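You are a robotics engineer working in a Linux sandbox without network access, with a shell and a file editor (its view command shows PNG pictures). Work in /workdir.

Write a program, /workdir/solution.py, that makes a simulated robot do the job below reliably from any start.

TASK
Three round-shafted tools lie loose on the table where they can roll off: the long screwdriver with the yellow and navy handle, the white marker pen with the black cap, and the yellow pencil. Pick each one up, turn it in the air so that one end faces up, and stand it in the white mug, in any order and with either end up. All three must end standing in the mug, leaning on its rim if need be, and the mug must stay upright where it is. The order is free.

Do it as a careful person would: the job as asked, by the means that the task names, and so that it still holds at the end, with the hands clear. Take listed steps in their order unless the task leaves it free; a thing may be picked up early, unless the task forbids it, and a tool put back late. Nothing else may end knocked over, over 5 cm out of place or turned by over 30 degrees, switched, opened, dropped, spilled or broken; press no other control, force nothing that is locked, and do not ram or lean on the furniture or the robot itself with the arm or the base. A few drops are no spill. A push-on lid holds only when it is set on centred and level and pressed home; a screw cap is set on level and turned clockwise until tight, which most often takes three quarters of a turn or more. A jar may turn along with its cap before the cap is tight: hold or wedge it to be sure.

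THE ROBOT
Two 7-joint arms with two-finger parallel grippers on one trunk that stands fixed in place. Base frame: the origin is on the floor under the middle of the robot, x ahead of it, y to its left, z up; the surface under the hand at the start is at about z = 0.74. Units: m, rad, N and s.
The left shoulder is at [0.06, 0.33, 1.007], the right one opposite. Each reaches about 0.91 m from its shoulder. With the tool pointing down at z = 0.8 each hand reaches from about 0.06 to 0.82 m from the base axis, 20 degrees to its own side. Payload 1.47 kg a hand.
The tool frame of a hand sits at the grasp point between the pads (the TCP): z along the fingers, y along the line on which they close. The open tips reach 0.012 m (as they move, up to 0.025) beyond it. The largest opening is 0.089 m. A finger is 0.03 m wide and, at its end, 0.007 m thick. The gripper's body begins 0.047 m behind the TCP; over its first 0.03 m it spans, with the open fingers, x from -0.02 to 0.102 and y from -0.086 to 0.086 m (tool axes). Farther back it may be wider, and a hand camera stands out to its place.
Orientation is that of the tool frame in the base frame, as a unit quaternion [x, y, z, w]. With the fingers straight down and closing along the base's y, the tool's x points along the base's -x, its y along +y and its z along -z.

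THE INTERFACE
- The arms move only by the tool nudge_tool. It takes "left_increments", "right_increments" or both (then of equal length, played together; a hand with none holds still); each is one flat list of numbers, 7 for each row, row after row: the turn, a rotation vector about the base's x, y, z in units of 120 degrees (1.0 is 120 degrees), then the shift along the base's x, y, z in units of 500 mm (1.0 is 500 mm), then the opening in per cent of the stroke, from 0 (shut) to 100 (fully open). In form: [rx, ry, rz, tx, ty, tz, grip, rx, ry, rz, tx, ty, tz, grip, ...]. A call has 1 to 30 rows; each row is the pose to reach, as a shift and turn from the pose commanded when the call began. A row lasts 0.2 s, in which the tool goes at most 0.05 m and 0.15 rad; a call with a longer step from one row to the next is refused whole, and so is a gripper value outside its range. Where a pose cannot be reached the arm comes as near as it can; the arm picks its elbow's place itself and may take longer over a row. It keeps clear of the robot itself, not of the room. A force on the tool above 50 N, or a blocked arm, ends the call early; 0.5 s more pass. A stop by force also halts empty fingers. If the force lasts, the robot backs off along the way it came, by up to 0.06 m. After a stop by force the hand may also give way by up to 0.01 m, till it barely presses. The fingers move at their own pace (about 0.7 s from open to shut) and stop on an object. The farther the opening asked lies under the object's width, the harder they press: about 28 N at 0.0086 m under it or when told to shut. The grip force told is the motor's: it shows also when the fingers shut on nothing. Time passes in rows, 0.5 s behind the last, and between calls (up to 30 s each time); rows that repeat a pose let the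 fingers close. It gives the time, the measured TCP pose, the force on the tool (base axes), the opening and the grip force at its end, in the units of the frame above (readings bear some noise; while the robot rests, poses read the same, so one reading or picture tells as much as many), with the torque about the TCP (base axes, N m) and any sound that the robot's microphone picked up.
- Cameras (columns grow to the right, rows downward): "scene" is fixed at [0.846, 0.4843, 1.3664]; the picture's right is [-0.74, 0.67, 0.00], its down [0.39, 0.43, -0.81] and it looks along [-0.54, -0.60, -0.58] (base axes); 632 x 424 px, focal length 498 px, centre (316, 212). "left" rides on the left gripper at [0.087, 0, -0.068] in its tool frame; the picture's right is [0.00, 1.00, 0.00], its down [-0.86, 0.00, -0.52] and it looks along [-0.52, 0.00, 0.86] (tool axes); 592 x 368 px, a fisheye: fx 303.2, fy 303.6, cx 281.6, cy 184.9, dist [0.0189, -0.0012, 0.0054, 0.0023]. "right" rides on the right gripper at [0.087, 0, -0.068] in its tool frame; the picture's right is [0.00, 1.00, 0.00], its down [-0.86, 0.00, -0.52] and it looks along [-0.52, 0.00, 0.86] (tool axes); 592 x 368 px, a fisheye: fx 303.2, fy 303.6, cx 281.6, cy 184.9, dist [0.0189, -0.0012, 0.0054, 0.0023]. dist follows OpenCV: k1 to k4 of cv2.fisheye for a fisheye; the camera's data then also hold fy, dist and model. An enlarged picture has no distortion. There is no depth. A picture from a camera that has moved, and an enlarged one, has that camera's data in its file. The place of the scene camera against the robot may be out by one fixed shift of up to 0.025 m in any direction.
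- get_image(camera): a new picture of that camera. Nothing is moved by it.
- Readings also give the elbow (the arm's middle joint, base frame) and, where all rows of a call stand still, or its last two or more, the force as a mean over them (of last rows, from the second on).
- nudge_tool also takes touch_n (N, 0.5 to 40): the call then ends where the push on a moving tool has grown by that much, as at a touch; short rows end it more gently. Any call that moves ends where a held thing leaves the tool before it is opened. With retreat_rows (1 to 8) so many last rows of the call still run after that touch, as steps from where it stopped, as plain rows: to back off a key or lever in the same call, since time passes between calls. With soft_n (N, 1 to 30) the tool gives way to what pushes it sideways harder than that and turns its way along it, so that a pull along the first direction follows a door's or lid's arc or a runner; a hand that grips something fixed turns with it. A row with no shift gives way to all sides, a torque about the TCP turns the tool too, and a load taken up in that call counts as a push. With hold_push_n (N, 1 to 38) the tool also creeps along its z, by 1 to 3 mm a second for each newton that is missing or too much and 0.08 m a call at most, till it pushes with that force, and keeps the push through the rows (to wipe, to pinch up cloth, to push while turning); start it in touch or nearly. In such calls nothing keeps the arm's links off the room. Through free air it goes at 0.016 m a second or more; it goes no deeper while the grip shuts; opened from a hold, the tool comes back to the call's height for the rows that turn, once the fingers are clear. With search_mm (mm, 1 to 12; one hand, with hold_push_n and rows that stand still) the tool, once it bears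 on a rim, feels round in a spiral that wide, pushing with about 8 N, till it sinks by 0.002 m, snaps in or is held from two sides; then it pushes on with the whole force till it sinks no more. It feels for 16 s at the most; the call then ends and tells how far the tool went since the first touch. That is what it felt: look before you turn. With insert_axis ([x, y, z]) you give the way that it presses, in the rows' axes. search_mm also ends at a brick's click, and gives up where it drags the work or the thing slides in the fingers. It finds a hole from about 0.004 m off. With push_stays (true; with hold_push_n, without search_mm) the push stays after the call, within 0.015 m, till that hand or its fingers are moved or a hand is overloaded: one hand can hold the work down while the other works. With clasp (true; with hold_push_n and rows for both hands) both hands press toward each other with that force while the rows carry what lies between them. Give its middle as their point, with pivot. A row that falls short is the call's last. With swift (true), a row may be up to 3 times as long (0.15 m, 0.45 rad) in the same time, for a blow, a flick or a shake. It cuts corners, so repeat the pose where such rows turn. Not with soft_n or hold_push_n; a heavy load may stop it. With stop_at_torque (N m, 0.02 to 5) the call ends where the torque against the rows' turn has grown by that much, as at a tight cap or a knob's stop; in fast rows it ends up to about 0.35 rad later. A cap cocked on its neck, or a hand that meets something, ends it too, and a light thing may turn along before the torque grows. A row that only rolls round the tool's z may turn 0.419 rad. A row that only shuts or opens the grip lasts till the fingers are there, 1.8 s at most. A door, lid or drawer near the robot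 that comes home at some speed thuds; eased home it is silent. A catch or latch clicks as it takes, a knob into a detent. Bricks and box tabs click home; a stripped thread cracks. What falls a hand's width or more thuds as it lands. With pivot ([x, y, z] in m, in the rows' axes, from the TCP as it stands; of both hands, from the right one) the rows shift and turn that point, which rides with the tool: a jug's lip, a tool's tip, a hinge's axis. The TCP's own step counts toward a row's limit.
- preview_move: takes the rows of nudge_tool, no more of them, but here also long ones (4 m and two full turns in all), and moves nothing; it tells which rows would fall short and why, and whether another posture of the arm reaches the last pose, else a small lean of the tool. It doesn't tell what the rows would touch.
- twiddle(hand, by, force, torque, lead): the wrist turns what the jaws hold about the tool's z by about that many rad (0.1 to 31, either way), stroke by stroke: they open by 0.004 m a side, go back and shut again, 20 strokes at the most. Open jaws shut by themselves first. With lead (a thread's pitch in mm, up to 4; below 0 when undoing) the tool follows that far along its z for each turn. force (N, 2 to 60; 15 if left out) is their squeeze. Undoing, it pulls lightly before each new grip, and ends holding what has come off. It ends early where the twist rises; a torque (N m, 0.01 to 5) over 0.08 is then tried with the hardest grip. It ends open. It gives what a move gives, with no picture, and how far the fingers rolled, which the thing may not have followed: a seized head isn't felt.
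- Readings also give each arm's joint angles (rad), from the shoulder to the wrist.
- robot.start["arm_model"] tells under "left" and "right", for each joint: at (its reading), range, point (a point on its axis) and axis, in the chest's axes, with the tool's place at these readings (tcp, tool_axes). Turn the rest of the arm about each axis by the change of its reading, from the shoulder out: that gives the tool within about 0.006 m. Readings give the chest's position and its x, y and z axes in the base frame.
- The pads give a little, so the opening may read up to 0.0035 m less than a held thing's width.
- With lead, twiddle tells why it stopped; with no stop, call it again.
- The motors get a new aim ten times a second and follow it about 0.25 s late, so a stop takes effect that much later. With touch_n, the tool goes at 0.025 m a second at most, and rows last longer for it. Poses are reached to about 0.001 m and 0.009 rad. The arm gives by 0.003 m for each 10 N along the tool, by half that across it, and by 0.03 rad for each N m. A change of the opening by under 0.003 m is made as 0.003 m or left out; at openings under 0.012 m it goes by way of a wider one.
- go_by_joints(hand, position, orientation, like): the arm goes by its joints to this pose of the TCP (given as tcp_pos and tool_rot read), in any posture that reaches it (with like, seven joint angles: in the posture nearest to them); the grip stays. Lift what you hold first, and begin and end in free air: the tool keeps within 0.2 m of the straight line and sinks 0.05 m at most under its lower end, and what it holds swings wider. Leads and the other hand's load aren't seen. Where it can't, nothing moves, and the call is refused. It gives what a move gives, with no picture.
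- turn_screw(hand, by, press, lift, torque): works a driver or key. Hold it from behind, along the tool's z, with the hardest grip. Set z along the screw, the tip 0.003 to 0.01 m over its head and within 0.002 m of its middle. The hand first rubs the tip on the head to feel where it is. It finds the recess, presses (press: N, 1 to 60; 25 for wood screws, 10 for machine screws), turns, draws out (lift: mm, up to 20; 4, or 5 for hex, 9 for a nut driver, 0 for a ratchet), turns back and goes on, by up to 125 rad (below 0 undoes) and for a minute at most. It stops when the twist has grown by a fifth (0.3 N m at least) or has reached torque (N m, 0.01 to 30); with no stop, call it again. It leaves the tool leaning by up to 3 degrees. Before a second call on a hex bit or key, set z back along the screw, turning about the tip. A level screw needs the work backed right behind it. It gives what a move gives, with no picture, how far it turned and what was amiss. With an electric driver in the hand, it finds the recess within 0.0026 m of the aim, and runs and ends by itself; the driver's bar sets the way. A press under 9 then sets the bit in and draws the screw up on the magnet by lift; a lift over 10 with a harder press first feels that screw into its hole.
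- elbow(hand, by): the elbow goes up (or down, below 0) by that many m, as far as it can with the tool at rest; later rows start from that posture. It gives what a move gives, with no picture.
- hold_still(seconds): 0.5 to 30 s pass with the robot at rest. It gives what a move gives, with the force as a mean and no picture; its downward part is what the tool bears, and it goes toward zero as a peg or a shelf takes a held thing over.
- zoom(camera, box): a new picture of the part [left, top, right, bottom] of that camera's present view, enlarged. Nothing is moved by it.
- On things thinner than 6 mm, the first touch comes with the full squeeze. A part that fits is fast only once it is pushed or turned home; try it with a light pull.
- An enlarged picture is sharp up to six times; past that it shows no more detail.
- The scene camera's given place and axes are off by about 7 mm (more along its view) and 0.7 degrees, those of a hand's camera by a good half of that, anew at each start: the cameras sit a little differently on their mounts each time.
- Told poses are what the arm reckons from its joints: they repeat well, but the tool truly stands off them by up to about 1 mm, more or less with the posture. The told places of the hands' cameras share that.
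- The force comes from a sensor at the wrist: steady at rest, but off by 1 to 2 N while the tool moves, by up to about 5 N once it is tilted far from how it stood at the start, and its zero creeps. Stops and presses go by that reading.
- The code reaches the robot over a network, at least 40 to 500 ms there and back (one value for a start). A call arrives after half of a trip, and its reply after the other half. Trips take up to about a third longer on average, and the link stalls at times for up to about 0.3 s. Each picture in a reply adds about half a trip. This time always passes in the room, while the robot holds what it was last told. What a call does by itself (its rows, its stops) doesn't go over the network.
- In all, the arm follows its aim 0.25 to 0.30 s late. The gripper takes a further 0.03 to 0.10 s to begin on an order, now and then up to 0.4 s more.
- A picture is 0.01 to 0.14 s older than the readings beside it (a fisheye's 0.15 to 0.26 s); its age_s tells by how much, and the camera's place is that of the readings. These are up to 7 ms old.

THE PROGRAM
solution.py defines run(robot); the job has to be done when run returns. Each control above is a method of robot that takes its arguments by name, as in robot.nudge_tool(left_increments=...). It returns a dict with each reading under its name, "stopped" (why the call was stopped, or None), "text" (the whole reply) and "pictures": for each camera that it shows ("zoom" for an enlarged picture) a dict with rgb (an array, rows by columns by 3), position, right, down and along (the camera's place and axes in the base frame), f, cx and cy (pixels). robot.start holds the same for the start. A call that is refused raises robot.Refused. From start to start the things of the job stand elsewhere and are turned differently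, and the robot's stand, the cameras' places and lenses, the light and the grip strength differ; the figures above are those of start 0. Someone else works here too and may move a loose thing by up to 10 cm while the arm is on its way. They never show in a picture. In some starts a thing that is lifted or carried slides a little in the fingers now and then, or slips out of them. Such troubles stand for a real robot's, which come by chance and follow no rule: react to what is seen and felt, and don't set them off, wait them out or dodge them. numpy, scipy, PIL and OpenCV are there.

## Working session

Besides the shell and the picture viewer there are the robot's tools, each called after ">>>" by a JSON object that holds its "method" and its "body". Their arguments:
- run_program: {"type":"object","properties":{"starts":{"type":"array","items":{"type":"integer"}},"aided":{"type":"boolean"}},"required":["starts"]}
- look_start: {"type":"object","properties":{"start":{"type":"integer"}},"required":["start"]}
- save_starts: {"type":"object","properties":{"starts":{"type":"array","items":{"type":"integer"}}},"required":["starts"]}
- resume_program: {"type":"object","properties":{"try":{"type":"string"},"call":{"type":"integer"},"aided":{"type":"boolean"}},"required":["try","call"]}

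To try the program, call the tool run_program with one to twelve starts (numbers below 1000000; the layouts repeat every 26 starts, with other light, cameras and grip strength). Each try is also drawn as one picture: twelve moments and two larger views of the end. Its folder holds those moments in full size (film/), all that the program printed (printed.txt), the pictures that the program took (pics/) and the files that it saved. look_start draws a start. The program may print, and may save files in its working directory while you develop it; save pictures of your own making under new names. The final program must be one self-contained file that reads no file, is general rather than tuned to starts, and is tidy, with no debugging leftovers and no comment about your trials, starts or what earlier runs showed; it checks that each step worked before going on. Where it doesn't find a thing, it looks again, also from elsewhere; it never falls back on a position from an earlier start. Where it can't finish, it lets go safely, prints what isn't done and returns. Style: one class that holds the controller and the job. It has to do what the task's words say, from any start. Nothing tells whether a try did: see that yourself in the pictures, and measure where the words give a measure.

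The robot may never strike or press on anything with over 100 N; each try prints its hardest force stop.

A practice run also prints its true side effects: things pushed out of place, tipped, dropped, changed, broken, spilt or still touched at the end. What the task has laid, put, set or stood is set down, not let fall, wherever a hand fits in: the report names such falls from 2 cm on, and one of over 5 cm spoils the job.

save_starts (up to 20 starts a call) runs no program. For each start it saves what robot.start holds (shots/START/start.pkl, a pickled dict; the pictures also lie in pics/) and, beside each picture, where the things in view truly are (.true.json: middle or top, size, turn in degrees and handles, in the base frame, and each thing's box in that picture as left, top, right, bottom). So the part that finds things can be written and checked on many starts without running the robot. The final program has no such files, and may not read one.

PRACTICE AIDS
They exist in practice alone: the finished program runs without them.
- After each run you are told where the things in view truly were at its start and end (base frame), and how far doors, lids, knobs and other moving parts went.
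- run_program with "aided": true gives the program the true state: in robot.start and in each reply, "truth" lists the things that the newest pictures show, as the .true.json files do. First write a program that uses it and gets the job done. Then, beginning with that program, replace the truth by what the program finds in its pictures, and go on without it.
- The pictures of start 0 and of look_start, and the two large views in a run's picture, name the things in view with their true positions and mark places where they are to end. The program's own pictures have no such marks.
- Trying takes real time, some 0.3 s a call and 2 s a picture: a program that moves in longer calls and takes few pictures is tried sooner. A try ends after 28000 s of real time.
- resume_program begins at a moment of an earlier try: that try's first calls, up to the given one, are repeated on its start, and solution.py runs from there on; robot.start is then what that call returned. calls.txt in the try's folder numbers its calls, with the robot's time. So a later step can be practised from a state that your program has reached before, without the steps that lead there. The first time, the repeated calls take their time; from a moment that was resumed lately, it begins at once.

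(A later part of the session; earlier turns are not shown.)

```bash
cd /workdir; cat src/d_job.py; cat src/z_dev.py; cat build.sh
```

```text
    def find_standing(self, tool, views):
        """Where a tool stands in the mug according to these views, or None."""
        leeway = MUG_INNER + 0.001 - radius_at(tool, [0.005, MUG_HEIGHT])

        def places(rows):
            foot, crossing = (np.concatenate([pair, np.zeros_like(pair[..., :1])], -1) for pair in np.split(rows, 2, -1))
            return Place(self.mug + foot + MUG_FLOOR * UP, unit(crossing - foot + (MUG_HEIGHT - MUG_FLOOR) * UP))

        def merit(rows):
            offsets = np.linalg.norm(rows.reshape(-1, 2, 2), axis=-1)
            return self.likeness(tool, places(rows), views, True) - shortfall(leeway, offsets, 0.015).sum(-1)

        spots = direction(self.random.uniform(0, 2 * np.pi, (4000, 2)))[..., :2] * leeway[:, None]
        spots[1500:] *= np.sqrt(self.random.random((2500, 2, 1)))
        spots[3600:, 1] = spots[3600:, 0]
        row, score = self.optimise(merit, spots.reshape(-1, 4), [0.006, 0.006, 0.003, 0.003])
        return places(row) if score > 0.17 else None

    def measure_hold(self, hand, views):
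        """Finds how the tool sits in the fingers now, as it may have slid or turned."""
        tool, hold = self.held[hand]
        pose = self.pose(hand)

        def merit(rows):
            change = ((rows - hold) / [0.005, 0.06, 0.004]) ** 2
            return (self.likeness(tool, carried(pose, Hold(*rows.T)), views)
                    - 0.02 * np.tanh(change[:, :2]).sum(-1) - 0.01 * change[:, 2])

        seeds = np.vstack([self.scatter(np.array(hold), [0.01, 0.1, 0.004], 500),
                           self.scatter(np.array(hold), [0.06, 0.8, 0.008], 2500)])
        row, score = self.optimise(merit, seeds, [0.004, 0.03, 0.002])
        if score < 0.2:
            raise RuntimeError(f"the {tool.name} can't be made out in the fingers")
        self.held[hand] = tool, Hold(*row)

    # ---- Looking ----

    def shoot(self, hand):
        return self.raw_view(hand, self.call("get_image", camera=hand)["pictures"][hand])

    def look(self, hand, target, heading, back, height, aside=0.0):
        """A view of a target from as near to the given camera place as the hand can safely get."""
        wish = np.array([heading, back, height, aside])
        leeway = np.array([0.45, 0.15, 0.1, 0.05])
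        rows = self.scatter(wish, leeway, 400)
        heading, back, height, aside = rows.T
        pitch = np.arctan2(height, back) - 0.42
        x, z = direction(heading, np.pi / 2 - pitch), direction(heading, -pitch)
        turn = np.stack([x, np.cross(z, x), z], -1)
        camera = target - back[:, None] * direction(heading) + height[:, None] * UP + aside[:, None] * turn[..., 1]
        poses = self.pose_of(hand, camera - turn @ CAMERA, turn)
        cost = ((((rows - wish) / leeway) ** 2).sum(-1) + 10 * self.strain(hand, poses)
                + shortfall(self.room(hand, poses), 0.05, 0.005))
        self.grip[hand] = STROKE
        self.travel(hand, poses[cost.argmin()])
        return self.develop(self.shoot(hand))

    def look_down(self, hand, spot):
        """Two views of a spot on the bench, from either side of it."""
        self.park(OTHER[hand])
        target = np.r_[spot[:2], self.table]
        back = np.clip(np.linalg.norm((target - self.shoulder[hand])[:2]) - 0.58, -0.1, 0.25)
        views = [self.look(hand, target, self.outward(hand, target), back, 0.3, aside) for aside in (0.1, -0.1)]
        self.map_heights(views)
        return views

    def nearer_hand(self, point):
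        return min(SIDE, key=lambda hand: np.linalg.norm(point - self.shoulder[hand]))

    def survey(self):
        """Scans the bench with both hands, calibrates their cameras and notes where everything is."""
        views = [self.shoot(hand) for hand in SIDE]
        for hand, side in SIDE.items():
            for x, y, *attitude in SURVEY:
                self.travel(hand, np.array([x, y, self.table + 0.28, *attitude]) * [1, side, 1, side, 1, side])
                views.append(self.shoot(hand))
            self.park(hand)
        self.calibrate(views)
        views = [self.develop(view) for view in views]
        self.map_heights(views)
        self.mug = self.find_mug(views)
        for tool in TOOLS:
            self.lying[tool] = self.find_lying(tool, views)

    def search(self, find, hint):
        """What find makes of views of the hinted spot or, failing that, of the rest of the bench."""
        spots = [np.array([x, y, self.table]) for x, y in product((0.5, 0.75), (0.0, 0.3, -0.3, -0.6))]
        if hint is not None:
            spots = [hint] + sorted(spots, key=lambda spot: np.linalg.norm(spot - hint))
        for spot in spots:
            found = find(self.look_down(self.nearer_hand(spot), spot))
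            if found is not None:
                return found
        return None

    def look_at_mug(self, helper, high):
        """A view of the mug and the air over it from the helper's side, clear of the other arm."""
        target = self.mug + 0.14 * UP
        heading = self.outward(OTHER[helper], target) - SIDE[helper] * (0.9 if high else 1.5)
        return self.look(helper, target, heading, *((0.21, 0.26) if high else (0.27, 0.21)))

    def inspect_mug(self, helper, tools, high_first):
        """Finds the mug anew, and which of these tools stand in it; returns the views."""
        for _ in range(2):
            views = [self.look_at_mug(helper, high) for high in (high_first, not high_first)]
            before, found = self.mug, self.find_mug(views)
            if found is None:
                raise RuntimeError("the mug is not where it was")
            self.mug = found
            self.standing = {tool: Place(place.foot + found - before, place.axis)
                             for tool, place in self.standing.items()}
            if np.linalg.norm(found - before) < 0.03:
                break
        places = {tool: self.find_standing(tool, views) for tool in tools}
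        self.standing = {tool: place for tool, place in places.items() if place is not None}
        return views

    # ---- Planning ----

    def bench_without(self, tool, place):
        """The height map without a tool that lies at this place."""
        offsets = bench_grid(COARSE, 0)[..., :2] - place.foot[:2]
        stations = np.clip(offsets @ place.axis[:2], -0.004, length_of(tool) + 0.004)
        apart = np.linalg.norm(offsets - stations[..., None] * place.axis[:2], axis=-1)
        return np.where(apart < radius_at(tool, stations, 0.008) + 0.007, 0, self.heights)

    def hold_on_table(self, tool, station, angle):
        """The hold in which the lowest corner of the fingers almost meets the table."""
        bite = radius_at(tool, tool.balance) - 0.001
        return Hold(station, angle, 0.025 - (bite - 0.015 * abs(np.sin(angle))) / abs(np.cos(angle)))

    def grasp_pose(self, hand, place, hold):
        return self.pose_holding(hand, place, hold, -np.sign(np.cos(hold.angle))[..., None] * UP)

    def grasp_opening(self, tool, station):
        return 2 * float(radius_at(tool, station, 0.015)) + 0.02

    def grasp_cost(self, hand, poses, opening, chart):
        """A cost, under 1 where a hand can reach these poses from above without touching anything."""
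        chart = cv2.dilate(chart, np.ones((3, 3)))
        return (self.strain(hand, poses) + self.strain(hand, raised(poses, HOVER))
                + shortfall(self.headroom(hand, poses, opening, np.minimum(chart, CLUTTER)), -0.002, 0.02)
                + 0.3 * ramp(-self.headroom(hand, poses, opening + 0.008, chart), 0.002, 0.15)
                + shortfall(self.hand_gap(hand, poses, opening, self.mug_balls()), 0.02, 0.006)
                + shortfall(self.hand_gap(hand, raised(poses, HOVER), STROKE, self.mug_balls()), 0.02, 0.006))

    def plan_grasp(self, hand, tool, place, to_stand):
        """The best hold on a lying tool and its cost: one to stand it up with, or one to shift it."""
        if to_stand:
            stations, angles = np.meshgrid([0, 0.003], [0, -0.04, -0.08, 0.04])
            extra = (stations / 0.01) ** 2 + (angles / 0.2) ** 2
            stations, angles = stations + tool.grip, angles + tool.lean
        else:
            stations, leans, flips = np.meshgrid(np.arange(0.02, min(length_of(tool) - 0.019, 0.14), 0.008),
                                                 np.arange(-0.45, 0.35, 0.075), [0, 1])
            uneven = abs(radius_at(tool, stations - 0.016) - radius_at(tool, stations + 0.016))
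            extra = ((stations - tool.balance) / 0.06) ** 2 + 3 * leans ** 2 + 150 * uneven
            angles = np.where(flips, np.pi + leans, leans)
        holds = self.hold_on_table(tool, stations.ravel(), angles.ravel())
        poses = self.grasp_pose(hand, place, holds)
        opening = self.grasp_opening(tool, tool.grip if to_stand else tool.balance)
        cost = (self.grasp_cost(hand, poses, opening, self.bench_without(tool, place)) + extra.ravel()
                + 0.03 * (poses[:, 5] - self.outward(hand, poses)) ** 2)
        return Hold(*(values[cost.argmin()] for values in holds)), cost.min()

    def plan_spot(self, hand, tool, hold, source):
        """A free place, near the source, to lay a held tool so that it can be picked up for standing."""
        worker = self.nearer_hand(self.mug)
        final = self.hold_on_table(tool, tool.grip, tool.lean)
        stations, sizes = beads(tool, 0.015)
        margins = cv2.distanceTransform((self.heights == 0).astype(np.uint8), cv2.DIST_L2, 5) * COARSE
        rims = cv2.distanceTransform((self.heights < LEVELS[-1]).astype(np.uint8), cv2.DIST_L2, 5) * COARSE

        def places(rows):
            axis = direction(rows[..., 2])
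            level = np.full_like(rows[..., :1], self.table + radius_at(tool, tool.balance))
            return Place(np.concatenate([rows[..., :2], level], -1) - tool.balance * axis, axis)

        def merit(rows):
            spots = places(rows)
            points = along(spots, stations)
            laying, taking = self.grasp_pose(hand, spots, hold), self.grasp_pose(worker, spots, final)
            from_mug = np.linalg.norm((points - self.mug)[..., :2], axis=-1).min(-1)
            return -(shortfall((read_map(margins, points) - sizes).min(-1), 0.03, 0.01)
                     + shortfall(read_map(rims, points).min(-1), 0.1, 0.1) + shortfall(from_mug, 0.1, 0.03)
                     + self.grasp_cost(hand, laying, self.grasp_opening(tool, hold.station), self.heights)
                     + 2 * self.grasp_cost(worker, taking, self.grasp_opening(tool, tool.grip) + 0.02, self.heights)
                     + shortfall(ARM_REACH - 0.04, np.linalg.norm(self.wrist(worker, taking) - self.shoulder[worker], axis=-1), 0.03)
                     + 0.1 * (taking[:, 5] - self.outward(worker, taking)) ** 2
                     + 0.03 * (laying[:, 5] - self.pose(hand)[5]) ** 2
                     + np.linalg.norm(rows[:, :2] - source[:2], axis=-1))

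        seeds = self.scatter(np.array([0.55, 0.0, 0.0]), [0.25, 0.35, np.pi], 3000)
        return places(self.optimise(merit, seeds, [0.02, 0.02, 0.2], rounds=5, brood=200)[0])

    def plan_waiting_pose(self, hand):
        """A pose that holds the tool upright just before the mug, where the other camera sees both."""
        hold = self.held[hand][1]
        wish = np.array([self.outward(hand, self.mug), 0.1, 0.02])
        leeway = np.array([0.4, 0.05, 0.03])
        rows = self.scatter(wish, leeway, 200)
        ahead = direction(rows[:, 0])
        lean = np.clip(hold.angle, 0.2, 0.5) - hold.angle
        place = Place(self.mug - rows[:, 1:2] * ahead + (MUG_HEIGHT + rows[:, 2:]) * UP,
                      direction(rows[:, 0], np.pi / 2 - lean))
        poses = self.pose_holding(hand, place, hold, ahead)
        cost = ((((rows - wish) / leeway) ** 2).sum(-1) + 10 * self.strain(hand, poses)
                + shortfall(self.room(hand, poses), 0.04, 0.005))
        return poses[cost.argmin()]

    def plan_insertion(self, hand, earlier=None):
        """Rows of (foot, lean, heading) are searched for the way into the mug with the most room.

        Returns the best row, the hand's pose with the tool on the mug's floor, and the tool's axis.
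        """
        tool, hold = self.held[hand]
        outward = self.outward(hand, self.mug)
        size = radius_at(tool, 0.0, MUG_HEIGHT)
        seat = direction(outward + SIDE[hand] * tool.seat)[:2] * (MUG_INNER - size - 0.005)
        opening = self.grasp_opening(tool, hold.station)
        chart = np.minimum(self.heights, CLUTTER)

        def arrange(rows):
            ones = np.ones_like(rows[..., :1])
            place = Place(self.mug + np.concatenate([rows[..., :2], MUG_FLOOR * ones], -1),
                          unit(np.concatenate([rows[..., 2:4], ones], -1)))
            return place, self.pose_holding(hand, place, hold, direction(rows[..., 4]))

        def obstruction(rows):
            place, poses = arrange(rows)
            offsets = (along(place, [0, MUG_HEIGHT - MUG_FLOOR]) - self.mug)[..., :2]
            gap = MUG_INNER - size - np.linalg.norm(offsets, axis=-1).max(-1)
            for other, spot in self.standing.items():
                stations, sizes = beads(other, 0.005)
                apart = np.cross(along(spot, stations) - place.foot[:, None], place.axis[:, None])
                gap = np.minimum(gap, (np.linalg.norm(apart, axis=-1) - sizes - size).min(-1))
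            sweep = [shifted(poses, lift * place.axis) for lift in (0, ENTRY / 2, ENTRY)]
            sweep.append(shifted(poses, -0.025 * turn_of(poses)[..., 2]))
            hand_gap = np.min([self.hand_gap(hand, stage, opening, self.mug_balls()) for stage in sweep], axis=0)
            return (shortfall(gap, 0.005, 0.002) + shortfall(hand_gap, 0.008, 0.002)
                    + shortfall(self.headroom(hand, poses, opening, chart), 0.005, 0.004)
                    + 4 * (self.strain(hand, poses) + self.strain(hand, sweep[2])))

        def merit(rows):
            swing = SIDE[hand] * (rows[:, 4] - outward)
            return -(obstruction(rows) + 0.2 * (((rows[:, :2] - seat) / 0.02) ** 2).sum(-1)
                     + ((rows[:, 2:4] / (0.003 / size)) ** 2).sum(-1)
                     + 0.3 * (swing / 0.5) ** 2 + shortfall(0.45, swing, 0.1))

        if earlier is None:
            seeds = self.scatter(np.r_[0, 0, 0, 0, outward], [0.028, 0.028, 0.25, 0.25, 0.8], 1500)
            seeds[:700, 2:4] *= 0.2
        else:
            seeds = self.scatter(earlier, [0.003, 0.003, 0.03, 0.03, 0.05], 100)
        row, _ = self.optimise(merit, seeds, [0.004, 0.004, 0.04, 0.04, 0.1], rounds=8, brood=150)
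        if obstruction(row[None])[0] > 10:
            raise RuntimeError(f"the {tool.name}, as it is held, has no free way into the mug")
        place, pose = arrange(row)
        return row, pose, place.axis

    # ---- The job ----

    def pick(self, hand, tool, hold):
        """Takes a lying tool with this hold and lifts it."""
        self.park(OTHER[hand])
        expected = self.lying.pop(tool)
        self.last_seen[tool] = expected.foot + tool.balance * expected.axis
        self.grip[hand] = STROKE
        self.travel(hand, raised(self.grasp_pose(hand, expected, hold), HOVER))
        place, score = self.refit_lying(tool, [self.develop(self.shoot(hand))], expected, 0.012)
        if score < 0.35:
            raise RuntimeError(f"the {tool.name} is no longer where it lay")
        self.heights = self.bench_without(tool, expected)
        goal = self.grasp_pose(hand, place, hold)
        self.grip[hand] = self.grasp_opening(tool, hold.station)
        self.move(hand, raised(goal, HOVER - 0.01))
        if self.feel(hand, raised(goal, 0.006), 0.005) > 0.005:
            raise RuntimeError(f"the fingers met something beside the {tool.name}")
        self.feel(hand, raised(goal, -0.004), 0.0012)
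        self.set_grip(hand, 0, 0.025 - np.interp(self.opening(hand), *TIP_REACH))
        if not -0.005 < self.opening(hand) - 2 * radius_at(tool, hold.station, 0.012) < 0.004:
            raise RuntimeError(f"the fingers did not close on the {tool.name}")
        self.held[hand] = tool, hold
        self.move(hand, raised(self.pose(hand), HOVER), 0.01)

    def lay_down(self, hand):
        """Lays the held tool on a free spot, and lets go once it is down."""
        tool, hold = self.held[hand]
        self.park(OTHER[hand])
        spot = self.plan_spot(hand, tool, hold, self.pose(hand))
        goal = self.grasp_pose(hand, spot, hold)
        self.last_seen[tool] = goal[:3]
        self.travel(hand, raised(goal, HOVER))
        if self.feel(hand, raised(goal, 0.006), 0.005) < 0.002:
            self.feel(hand, raised(goal, -0.01), 0.0012)
        self.set_grip(hand, self.opening(hand) + 0.02)
        self.lying[tool] = spot
        self.move(hand, raised(self.pose(hand), HOVER), 0.01)

    def lower_into_mug(self, hand):
        """Brings the held tool down on the mug's floor; tells whether it got there."""
        helper = OTHER[hand]
        self.travel(hand, self.plan_waiting_pose(hand))
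        self.measure_hold(hand, self.inspect_mug(helper, list(self.standing), True))
        row, goal, axis = self.plan_insertion(hand)
        self.travel(hand, shifted(goal, ENTRY * axis))
        view = self.develop(self.shoot(helper))
        mug = self.find_mug([view])
        if mug is None or np.linalg.norm(mug - self.mug) > 0.005:
            return False
        self.measure_hold(hand, [view])
        row, goal, axis = self.plan_insertion(hand, row)
        self.travel(hand, shifted(goal, ENTRY * axis))
        if self.feel(hand, shifted(goal, 0.008 * axis), 0.005) > 0.004:
            self.move(hand, shifted(goal, ENTRY * axis), 0.01)
            return False
        self.feel(hand, shifted(goal, -0.018 * axis), 0.0012)
        return True

    def stand_in_mug(self, hand):
        """Stands the held tool in the mug, lets go, backs off and checks what stands there."""
        tool = self.held[hand][0]
        self.last_seen[tool] = self.mug - 0.08 * direction(self.outward(hand, self.mug))
        if not any(self.lower_into_mug(hand) for _ in range(3)):
            raise RuntimeError(f"the {tool.name} did not go into the mug")
        pose, hold = self.pose(hand), self.held[hand][1]
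        self.standing[tool] = carried(pose, hold)
        self.set_grip(hand, self.opening(hand) + 0.02)
        self.move(hand, shifted(pose, -0.05 * turn_of(pose)[:, 2]), 0.005)
        self.move(hand, shifted(pose, 0.04 * UP - 0.13 * turn_of(pose)[:, 2]))
        self.inspect_mug(OTHER[hand], list(self.standing), False)

    def advance(self, tool):
        """One step with a tool: finds it, and then stands it in the mug or shifts it to a better place."""
        if self.lying.get(tool) is None:
            self.lying[tool] = self.search(lambda views: self.find_lying(tool, views), self.last_seen.get(tool))
        place = self.lying[tool]
        if place is None:
            raise RuntimeError(f"the {tool.name} is nowhere to be seen")
        worker = self.nearer_hand(self.mug)
        hold, cost = self.plan_grasp(worker, tool, place, True)
        if cost < 1:
            self.pick(worker, tool, hold)
            self.stand_in_mug(worker)
            return
        plans = {hand: self.plan_grasp(hand, tool, place, False) for hand in SIDE}
        hand = min(SIDE, key=lambda hand: plans[hand][1] + 0.1 * (hand != worker))
        self.pick(hand, tool, plans[hand][0])
        self.lay_down(hand)

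    def recover(self):
        """After a failed step: lays down what is held, and lifts the hands clear."""
        for hand in SIDE:
            if self.held[hand]:
                self.lay_down(hand)
            pose = self.pose(hand)
            if pose[2] < self.table + HOVER:
                self.set_grip(hand, min(self.opening(hand) + 0.02, STROKE))
                self.move(hand, raised(pose, HOVER), 0.01)

    def run(self):
        self.survey()
        steps = dict.fromkeys(TOOLS, 0)
        while True:
            open_tools = [tool for tool in TOOLS if tool not in self.standing and steps[tool] < 5]
            if not open_tools:
                break
            steps[open_tools[0]] += 1
            try:
                self.advance(open_tools[0])
            except RuntimeError as trouble:
                print(f"Trying again: {trouble}.")
                self.recover()
        for hand in SIDE:
            self.park(hand)
        for tool in TOOLS:
            if tool not in self.standing:
                print(f"Not done: the {tool.name} does not stand in the mug.")


def run(robot):
    ToolStander(robot).run()


# ======== development wrapper ========
import pickle, time, traceback, functools
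np.set_printoptions(precision=4, suppress=True, linewidth=200)
NM = {'screwdriver': 'navy-striped screwdriver'}
class Spy:
    def __init__(s, robot):
        s.r = robot; s.start = robot.start; s.Refused = robot.Refused; s.rec = [('start', {}, robot.start)]; s.T = {}; s.f = open('log.txt', 'w'); s.note(robot.start); s.t = 0
    def log(s, *a): print(*a, file=s.f, flush=True)
    def note(s, r):
        for a in r.get('truth') or []: s.T[a['name']] = a
    def __getattr__(s, n):
        f = getattr(s.r, n)
        def g(**k):
            r = f(**k); s.rec.append((n, k, r)); s.note(r); s.t = r.get('time', s.t)
            h = k.get('hand') or k.get('camera') or ('left' if 'left_increments' in k else 'right')
            if n == 'nudge_tool' or n == 'go_by_joints' or n == 'elbow':
                s.log(f"  #{len(s.rec)-1} {n[:5]} {h[0]} n={len(k.get(h+'_increments',[]))//7} t={s.t:.1f} p={r[h+'_tcp_pos']} F={r[h+'_wrist_force']} w={r[h+'_gripper_width']} q={np.round(r[h+'_joint angles'],2).tolist()}", 'touch' if 'touch_n' in k else '', r['stopped'] or '', 'SHORT' if 'out of reach' in r['text'] or 'short' in r['text'] else '', *[l for l in r['text'].split('\n') if 'sound' in l or 'heard' in l])
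            else: s.log(f"  #{len(s.rec)-1} {n} {h}")
            return r
        return g
def true_place(tool, T):
    t = T.get(NM.get(tool.name, tool.name))
    if not t: return None
    return np.array(t['centre']), t.get('yaw'), t.get('tilt'), t.get('foot_top_z')
def versus(tool, p, T):
    if p is None: return 'None'
    c = p.foot + p.axis * length_of(tool) / 2; t = true_place(tool, T)
    o = f"c={c} yaw={np.degrees(bearing(p.axis)):.1f} el={np.degrees(np.arcsin(p.axis[2])):.1f}"
    if t: o += f" ERR={np.round((c-t[0])*1000,1)} tyaw={t[1]} ttilt={t[2]} z={t[3]}"
    return o
def instrument(j, spy):
    last = {}
    def wrap_(name, show=None, before=None):
        f = getattr(j, name)
        def g(*a, **k):
            if before: spy.log(f'> {name}', before(*a))
            t0 = time.process_time()
            try: r = f(*a, **k)
            except RuntimeError as e:
                if not hasattr(e, 'said'): e.said = 1; spy.log('!!!', name, e, 'score', last.get('s'))
                raise
            if show:
                o = show(r, *a)
                if o: spy.log(f'{name}:', o, f'({time.process_time()-t0:.1f}s)')
            return r
        setattr(j, name, g)
    def mug(r, *a):
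        t = spy.T.get('mug'); e = ''
        if t and r is not None: e = np.round((r - np.array(t['centre']) + 0.019 * direction(np.radians(t['yaw'])))[:2] * 1000, 1), t['centre'], t['tilt']
        return f"{r} s={last['s']:.2f} ERR={e}"
    wrap_('optimise', lambda r, *a: last.update(s=r[1]))
    wrap_('calibrate', lambda r, *a: f"table={j.table:.4f} {[np.round(m.ravel()*1000,1) for m in j.mount.values()]}")
    wrap_('find_mug', mug)
    wrap_('find_lying', lambda r, t, *a: f"{t.name} s={last['s']:.2f} {versus(t, r, spy.T)}")
    wrap_('refit_lying', lambda r, t, v, *a: len(v) == 1 and f"{t.name} s={r[1]:.2f} {versus(t, r[0], spy.T)}")
    wrap_('find_standing', lambda r, t, *a: f"{t.name} s={last['s']:.2f} {versus(t, r, spy.T)}" + (f" foot={np.round((r.foot-j.mug)[:2]*1000,1)}" if r else ''))
    wrap_('measure_hold', lambda r, h, *a: f"{np.array(j.held[h][1])} s={last['s']:.2f} {versus(j.held[h][0], carried(j.pose(h), j.held[h][1]), spy.T)}")
    wrap_('plan_grasp', lambda r, h, t, p, st: f"{h} {t.name} stand={st} {np.array(r[0])} cost={r[1]:.2f}")
    wrap_('plan_spot', lambda r, h, t, *a: f"{versus(t, r, {})} merit={last['s']:.2f}")
    wrap_('plan_insertion', lambda r, *a: f"{r[0]} merit={last['s']:.2f} pose={r[1]}")
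    wrap_('pick', before=lambda h, t, hold: f"{h} {t.name} {np.array(hold)}")
    for n in ('lay_down', 'stand_in_mug', 'recover'): wrap_(n, before=lambda *a: a)
    wrap_('plan_path', lambda r, *a: (lambda b: abs(b).max() > 1e-6 and f"bulge={np.round(b,2)} merit={last['s']:.2f}")(r[20] - (r[0] + r[-1]) / 2))
    for n in ('follow', 'move', 'travel'): wrap_(n)
def run(robot):
    if 'arm_model' not in robot.start: robot.start['arm_model'] = pickle.load(open('/workdir/shots/0/start.pkl', 'rb'))['arm_model']
    spy = Spy(robot); j = ToolStander(spy); instrument(j, spy)
    try: j.run()
    except Exception: spy.log(traceback.format_exc()); print('CRASH', traceback.format_exc()[-400:])
    pickle.dump(spy.rec, open('rec.pkl', 'wb'))
#!/bin/bash
cd /workdir; cat src/a_head.py src/b_move.py src/c_see.py src/d_job.py > core.py
if [ "$1" = final ]; then cp core.py solution.py; else cat core.py src/z_dev.py > solution.py; fi
python3 -c "import ast;ast.parse(open('solution.py').read())" && wc -l core.py
```

```bash
cd /workdir; ls runs; ls dev; cat dev/ed.py dev/lg.sh dev/ev.sh dev/pics.py; ls runs/009_start6; cat dev/p1.py
```

```text
003_start2
004_start2
005_start2
006_start2
007_start0
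007_start1
007_start11
007_start13
007_start14
007_start18
007_start21
007_start23
007_start3
007_start5
007_start6
007_start9
008_start0
009_start1
009_start18
009_start6
__pycache__
cat.py
ed.py
ev.sh
k1.py
kin.py
lg.sh
lib.py
m1.png
m2.png
m3.png
mont.py
o.png
o2.png
p1.py
p2.py
pics.py
sheet.py
t1.py
t2.py
t3.py
t4.py
t5.py
import re
def sub(path,old,new):
    s=open('/workdir/src/'+path).read()
    assert s.count(old)==1,(path,s.count(old),old[:70])
    open('/workdir/src/'+path,'w').write(s.replace(old,new))
def method(path,name,new):
    """replace a whole method/function by name"""
    s=open('/workdir/src/'+path).read()
    m=re.search(r'^( *)def '+name+r'\(.*?\n(?=\n\1(?:def |# ----)|\n\n|\Z)',s,re.S|re.M)
    if m.group(1)=='':
        m=re.search(r'^def '+name+r'\(.*?\n(?=\n\n|\Z)',s,re.S|re.M)
    open('/workdir/src/'+path,'w').write(s[:m.start()]+new.strip('\n')+'\n'+s[m.end():])
#!/bin/bash
# lg.sh run [from] [to]: compact log
grep -v get_image /workdir/runs/$1/log.txt | sed -e 's/nudge //' -e 's/, /,/g' -e 's/stopped in row \([0-9]*\) ([a-z]* hand): /STOP\1 /' -e 's/the force on the tool changed by/dF/' -e 's/  */ /g' | cut -c1-${4:-170} | sed -n "${2:-1},${3:-999}p"
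#!/bin/bash
# ev.sh run : events only
/workdir/dev/lg.sh $1 1 9999 400 | grep -E -v "^ #|^plan_path|^plan_grasp.*False|^plan_insertion|^> (lay|stand|rec)|^calibrate" | sed -e 's/ c=\[[^]]*\]//' -e 's/ (.\..s)//' -e 's/array//' -e 's/ z=\[[^]]*\]//' -e 's/find_mug: \[[^]]*\]/mug/' -e 's/),\[[^]]*\],0)//' -e 's/screwdriver/SD/;s/marker pen/MK/;s/pencil/PC/' | cut -c1-130 | sed -n "${2:-1},${3:-999}p"
import sys,pickle,cv2,numpy as np
# pics.py run ncols scale call...
R=pickle.load(open(f'/workdir/runs/{sys.argv[1]}/rec.pkl','rb')); nc=int(sys.argv[2]); sc=float(sys.argv[3]); ims=[]
for c in sys.argv[4:]:
    im=cv2.resize(list(R[int(c)][2]['pictures'].values())[0]['rgb'][:,:,::-1],None,fx=sc,fy=sc,interpolation=cv2.INTER_AREA if sc<1 else cv2.INTER_CUBIC); cv2.putText(im,c,(5,18),0,0.6,(0,255,255),2); ims.append(im)
while len(ims)%nc: ims.append(ims[0]*0)
cv2.imwrite('/workdir/dev/o.png',np.vstack([np.hstack(ims[i:i+nc]) for i in range(0,len(ims),nc)]))
calls.txt
film
film.png
log.txt
pics
printed.txt
rec.pkl
solution.py
import sys,time,pickle; sys.path.insert(0,'/workdir/dev')
src=open('/workdir/src/a_head.py').read()+'''
class Job:
    def __init__(self):
        self.tint={}; self.mount={h:np.zeros((2,3)) for h in SIDE}; self.table=0.74; self.random=np.random.default_rng(0)
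        self.probes={t.name:probes_of(t) for t in TOOLS}; self.heights=np.full(bench_grid(COARSE,0).shape[:2],LEVELS[-1])
    def measured(self,h): return self.cur
    def opening(self,h): return 0.089
'''+open('/workdir/src/c_see.py').read()
exec(src)
np.set_printoptions(precision=1,suppress=True,linewidth=170)
NM={'screwdriver':'navy-striped screwdriver'}
def true_place(tool,T):
    t=T[NM.get(tool.name,tool.name)]; a=direction(np.radians(t['yaw']))*(-1 if tool.name=='pencil' else 1)
    return Place(np.array(t['centre'])-a*length_of(tool)/2,a)
def load(s):
    D=pickle.load(open(f'/workdir/runs/007_start{s}/survey.pkl','rb')); j=Job(); V=[]
    for h,P,pose in D['V']: j.cur=pose; V.append(j.raw_view(h,P))
    j.calibrate(V); V=[j.develop(v) for v in V]; j.map_heights(V); return j,V,D['T']
if __name__=='__main__':
  for s in [int(a) for a in sys.argv[1:]] or (0,1,3,5,6,9,11,13,14,18,21,23):
    t0=time.time(); j,V,T=load(s); t1=time.time()
    sc=[]; o=j.optimise
    def opt(*a,**k):
        r=o(*a,**k); sc.append(round(float(r[1]),2)); return r
    j.optimise=opt
    m=j.find_mug(V); tm=np.array(T['mug']['centre'])-0.019*direction(np.radians(T['mug']['yaw'])); tm[2]=0.74
    out=f'{s} mug {None if m is None else (m-tm)*1000} {sc}'
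    for tool in TOOLS:
        sc.clear(); p=j.find_lying(tool,V); tp=true_place(tool,T)
        if p is None: out+=f' | NONE {sc}'; continue
        e=(p.foot-tp.foot+(p.axis-tp.axis)*length_of(tool)/2)*1000
        out+=f' | {np.array([e@tp.axis,e@np.cross(UP,tp.axis),e[2]])} {np.degrees(wrap(bearing(p.axis)-bearing(tp.axis))):.1f} {sc}'
    print(out,'t %.1f %.1f'%(t1-t0,time.time()-t1))
```

View /workdir/start0/pics/000_scene.png

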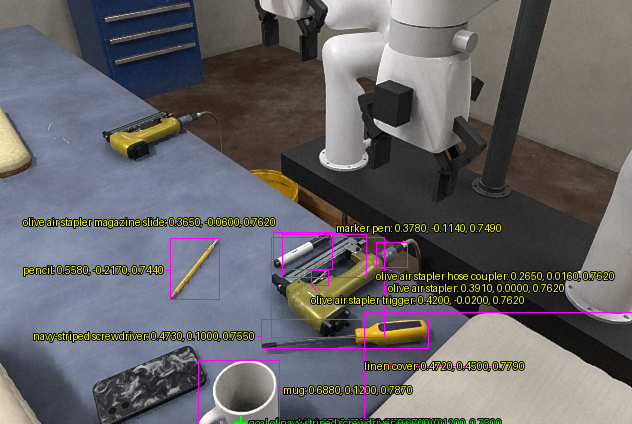

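```bash
cd /workdir; grep -n -E "get_image|find_standing" runs/009_start6/log.txt | cut -c1-200 | sed -n 1,60p
```

```text
1:  #1 get_image left
2:  #2 get_image right
4:  #4 get_image left
6:  #6 get_image left
8:  #8 get_image left
11:  #11 get_image right
13:  #13 get_image right
16:  #15 get_image right
28:  #18 get_image left
45:  #30 get_image left
57:  #39 get_image right
59:  #41 get_image right
65:  #43 get_image right
76:  #51 get_image right
78:  #53 get_image right
80:find_standing: screwdriver s=0.39 c=[0.828  0.0596 0.8775] yaw=97.1 el=89.1 ERR=[ 0.  -1.4 -1.5] tyaw=19.0 ttilt=90 z=[0.747, 1.011] foot=[12.7 -9. ] (0.2s)
86:  #56 get_image left
98:  #64 get_image right
101:  #66 get_image right
103:find_standing: screwdriver s=0.40 c=[0.8309 0.0616 0.8775] yaw=-162.4 el=88.5 ERR=[ 2.9  0.6 -1.5] tyaw=19.0 ttilt=90 z=[0.747, 1.011] foot=[18.2 -2.5] (0.2s)
108:  #68 get_image right
119:  #76 get_image right
121:  #78 get_image right
123:find_standing: screwdriver s=0.39 c=[0.8306 0.0625 0.8775] yaw=-160.2 el=88.9 ERR=[ 2.6  1.5 -1.5] tyaw=26.0 ttilt=90 z=[0.747, 1.011] foot=[18.  -1.8] (0.2s)
124:find_standing: marker pen s=0.20 c=[0.8092 0.0872 0.813 ] yaw=54.1 el=88.0 ERR=[ 3.2  3.2 -2. ] tyaw=-18.0 ttilt=90 z=[0.747, 0.882] foot=[-7.2 20.1] (0.2s)
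132:  #81 get_image right
150:  #94 get_image left
162:  #103 get_image right
165:  #105 get_image right
167:find_standing: screwdriver s=0.43 c=[0.8297 0.0632 0.8775] yaw=-138.9 el=88.3 ERR=[ 1.7  2.2 -1.5] tyaw=26.0 ttilt=90 z=[0.747, 1.011] foot=[17.5 -0.7] (0.2s)
168:find_standing: marker pen s=0.23 c=[0.8088 0.0896 0.8129] yaw=-112.3 el=86.5 ERR=[ 2.8  5.6 -2.1] tyaw=-18.0 ttilt=90 z=[0.747, 0.882] foot=[-4.9 26.9] (0.2s)
173:  #107 get_image right
184:  #115 get_image right
186:  #117 get_image right
188:find_standing: screwdriver s=0.39 c=[0.8301 0.0634 0.8775] yaw=-148.3 el=88.4 ERR=[ 2.1  2.4 -1.5] tyaw=25.0 ttilt=90 z=[0.747, 1.011] foot=[18.2 -1.2] (0.2s)
189:find_standing: marker pen s=0.17 None (0.2s)
190:find_standing: pencil s=0.55 c=[0.7913 0.0457 0.8313] yaw=-152.2 el=85.8 ERR=[ 1.3  0.7 -1.7] tyaw=35.0 ttilt=91 z=[0.747, 0.919] foot=[-18.1 -17.9] (0.1s)
194:  #120 get_image left
196:  #122 get_image left
199:  #124 get_image left
201:  #126 get_image left
204:  #128 get_image left
206:  #130 get_image left
210:  #132 get_image left
212:  #134 get_image left
215:  #136 get_image left
217:  #138 get_image left
221:  #141 get_image right
223:  #143 get_image right
227:  #145 get_image right
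229:  #147 get_image right
233:  #149 get_image right
235:  #151 get_image right
238:  #153 get_image right
240:  #155 get_image right
246:  #158 get_image left
248:  #160 get_image left
251:  #162 get_image left
253:  #164 get_image left
256:  #166 get_image left
```

```bash
cd /workdir; python3 dev/pics.py 009_start6 2 1.3 103 105 107 115 117 78
```

```text
(no output)
```

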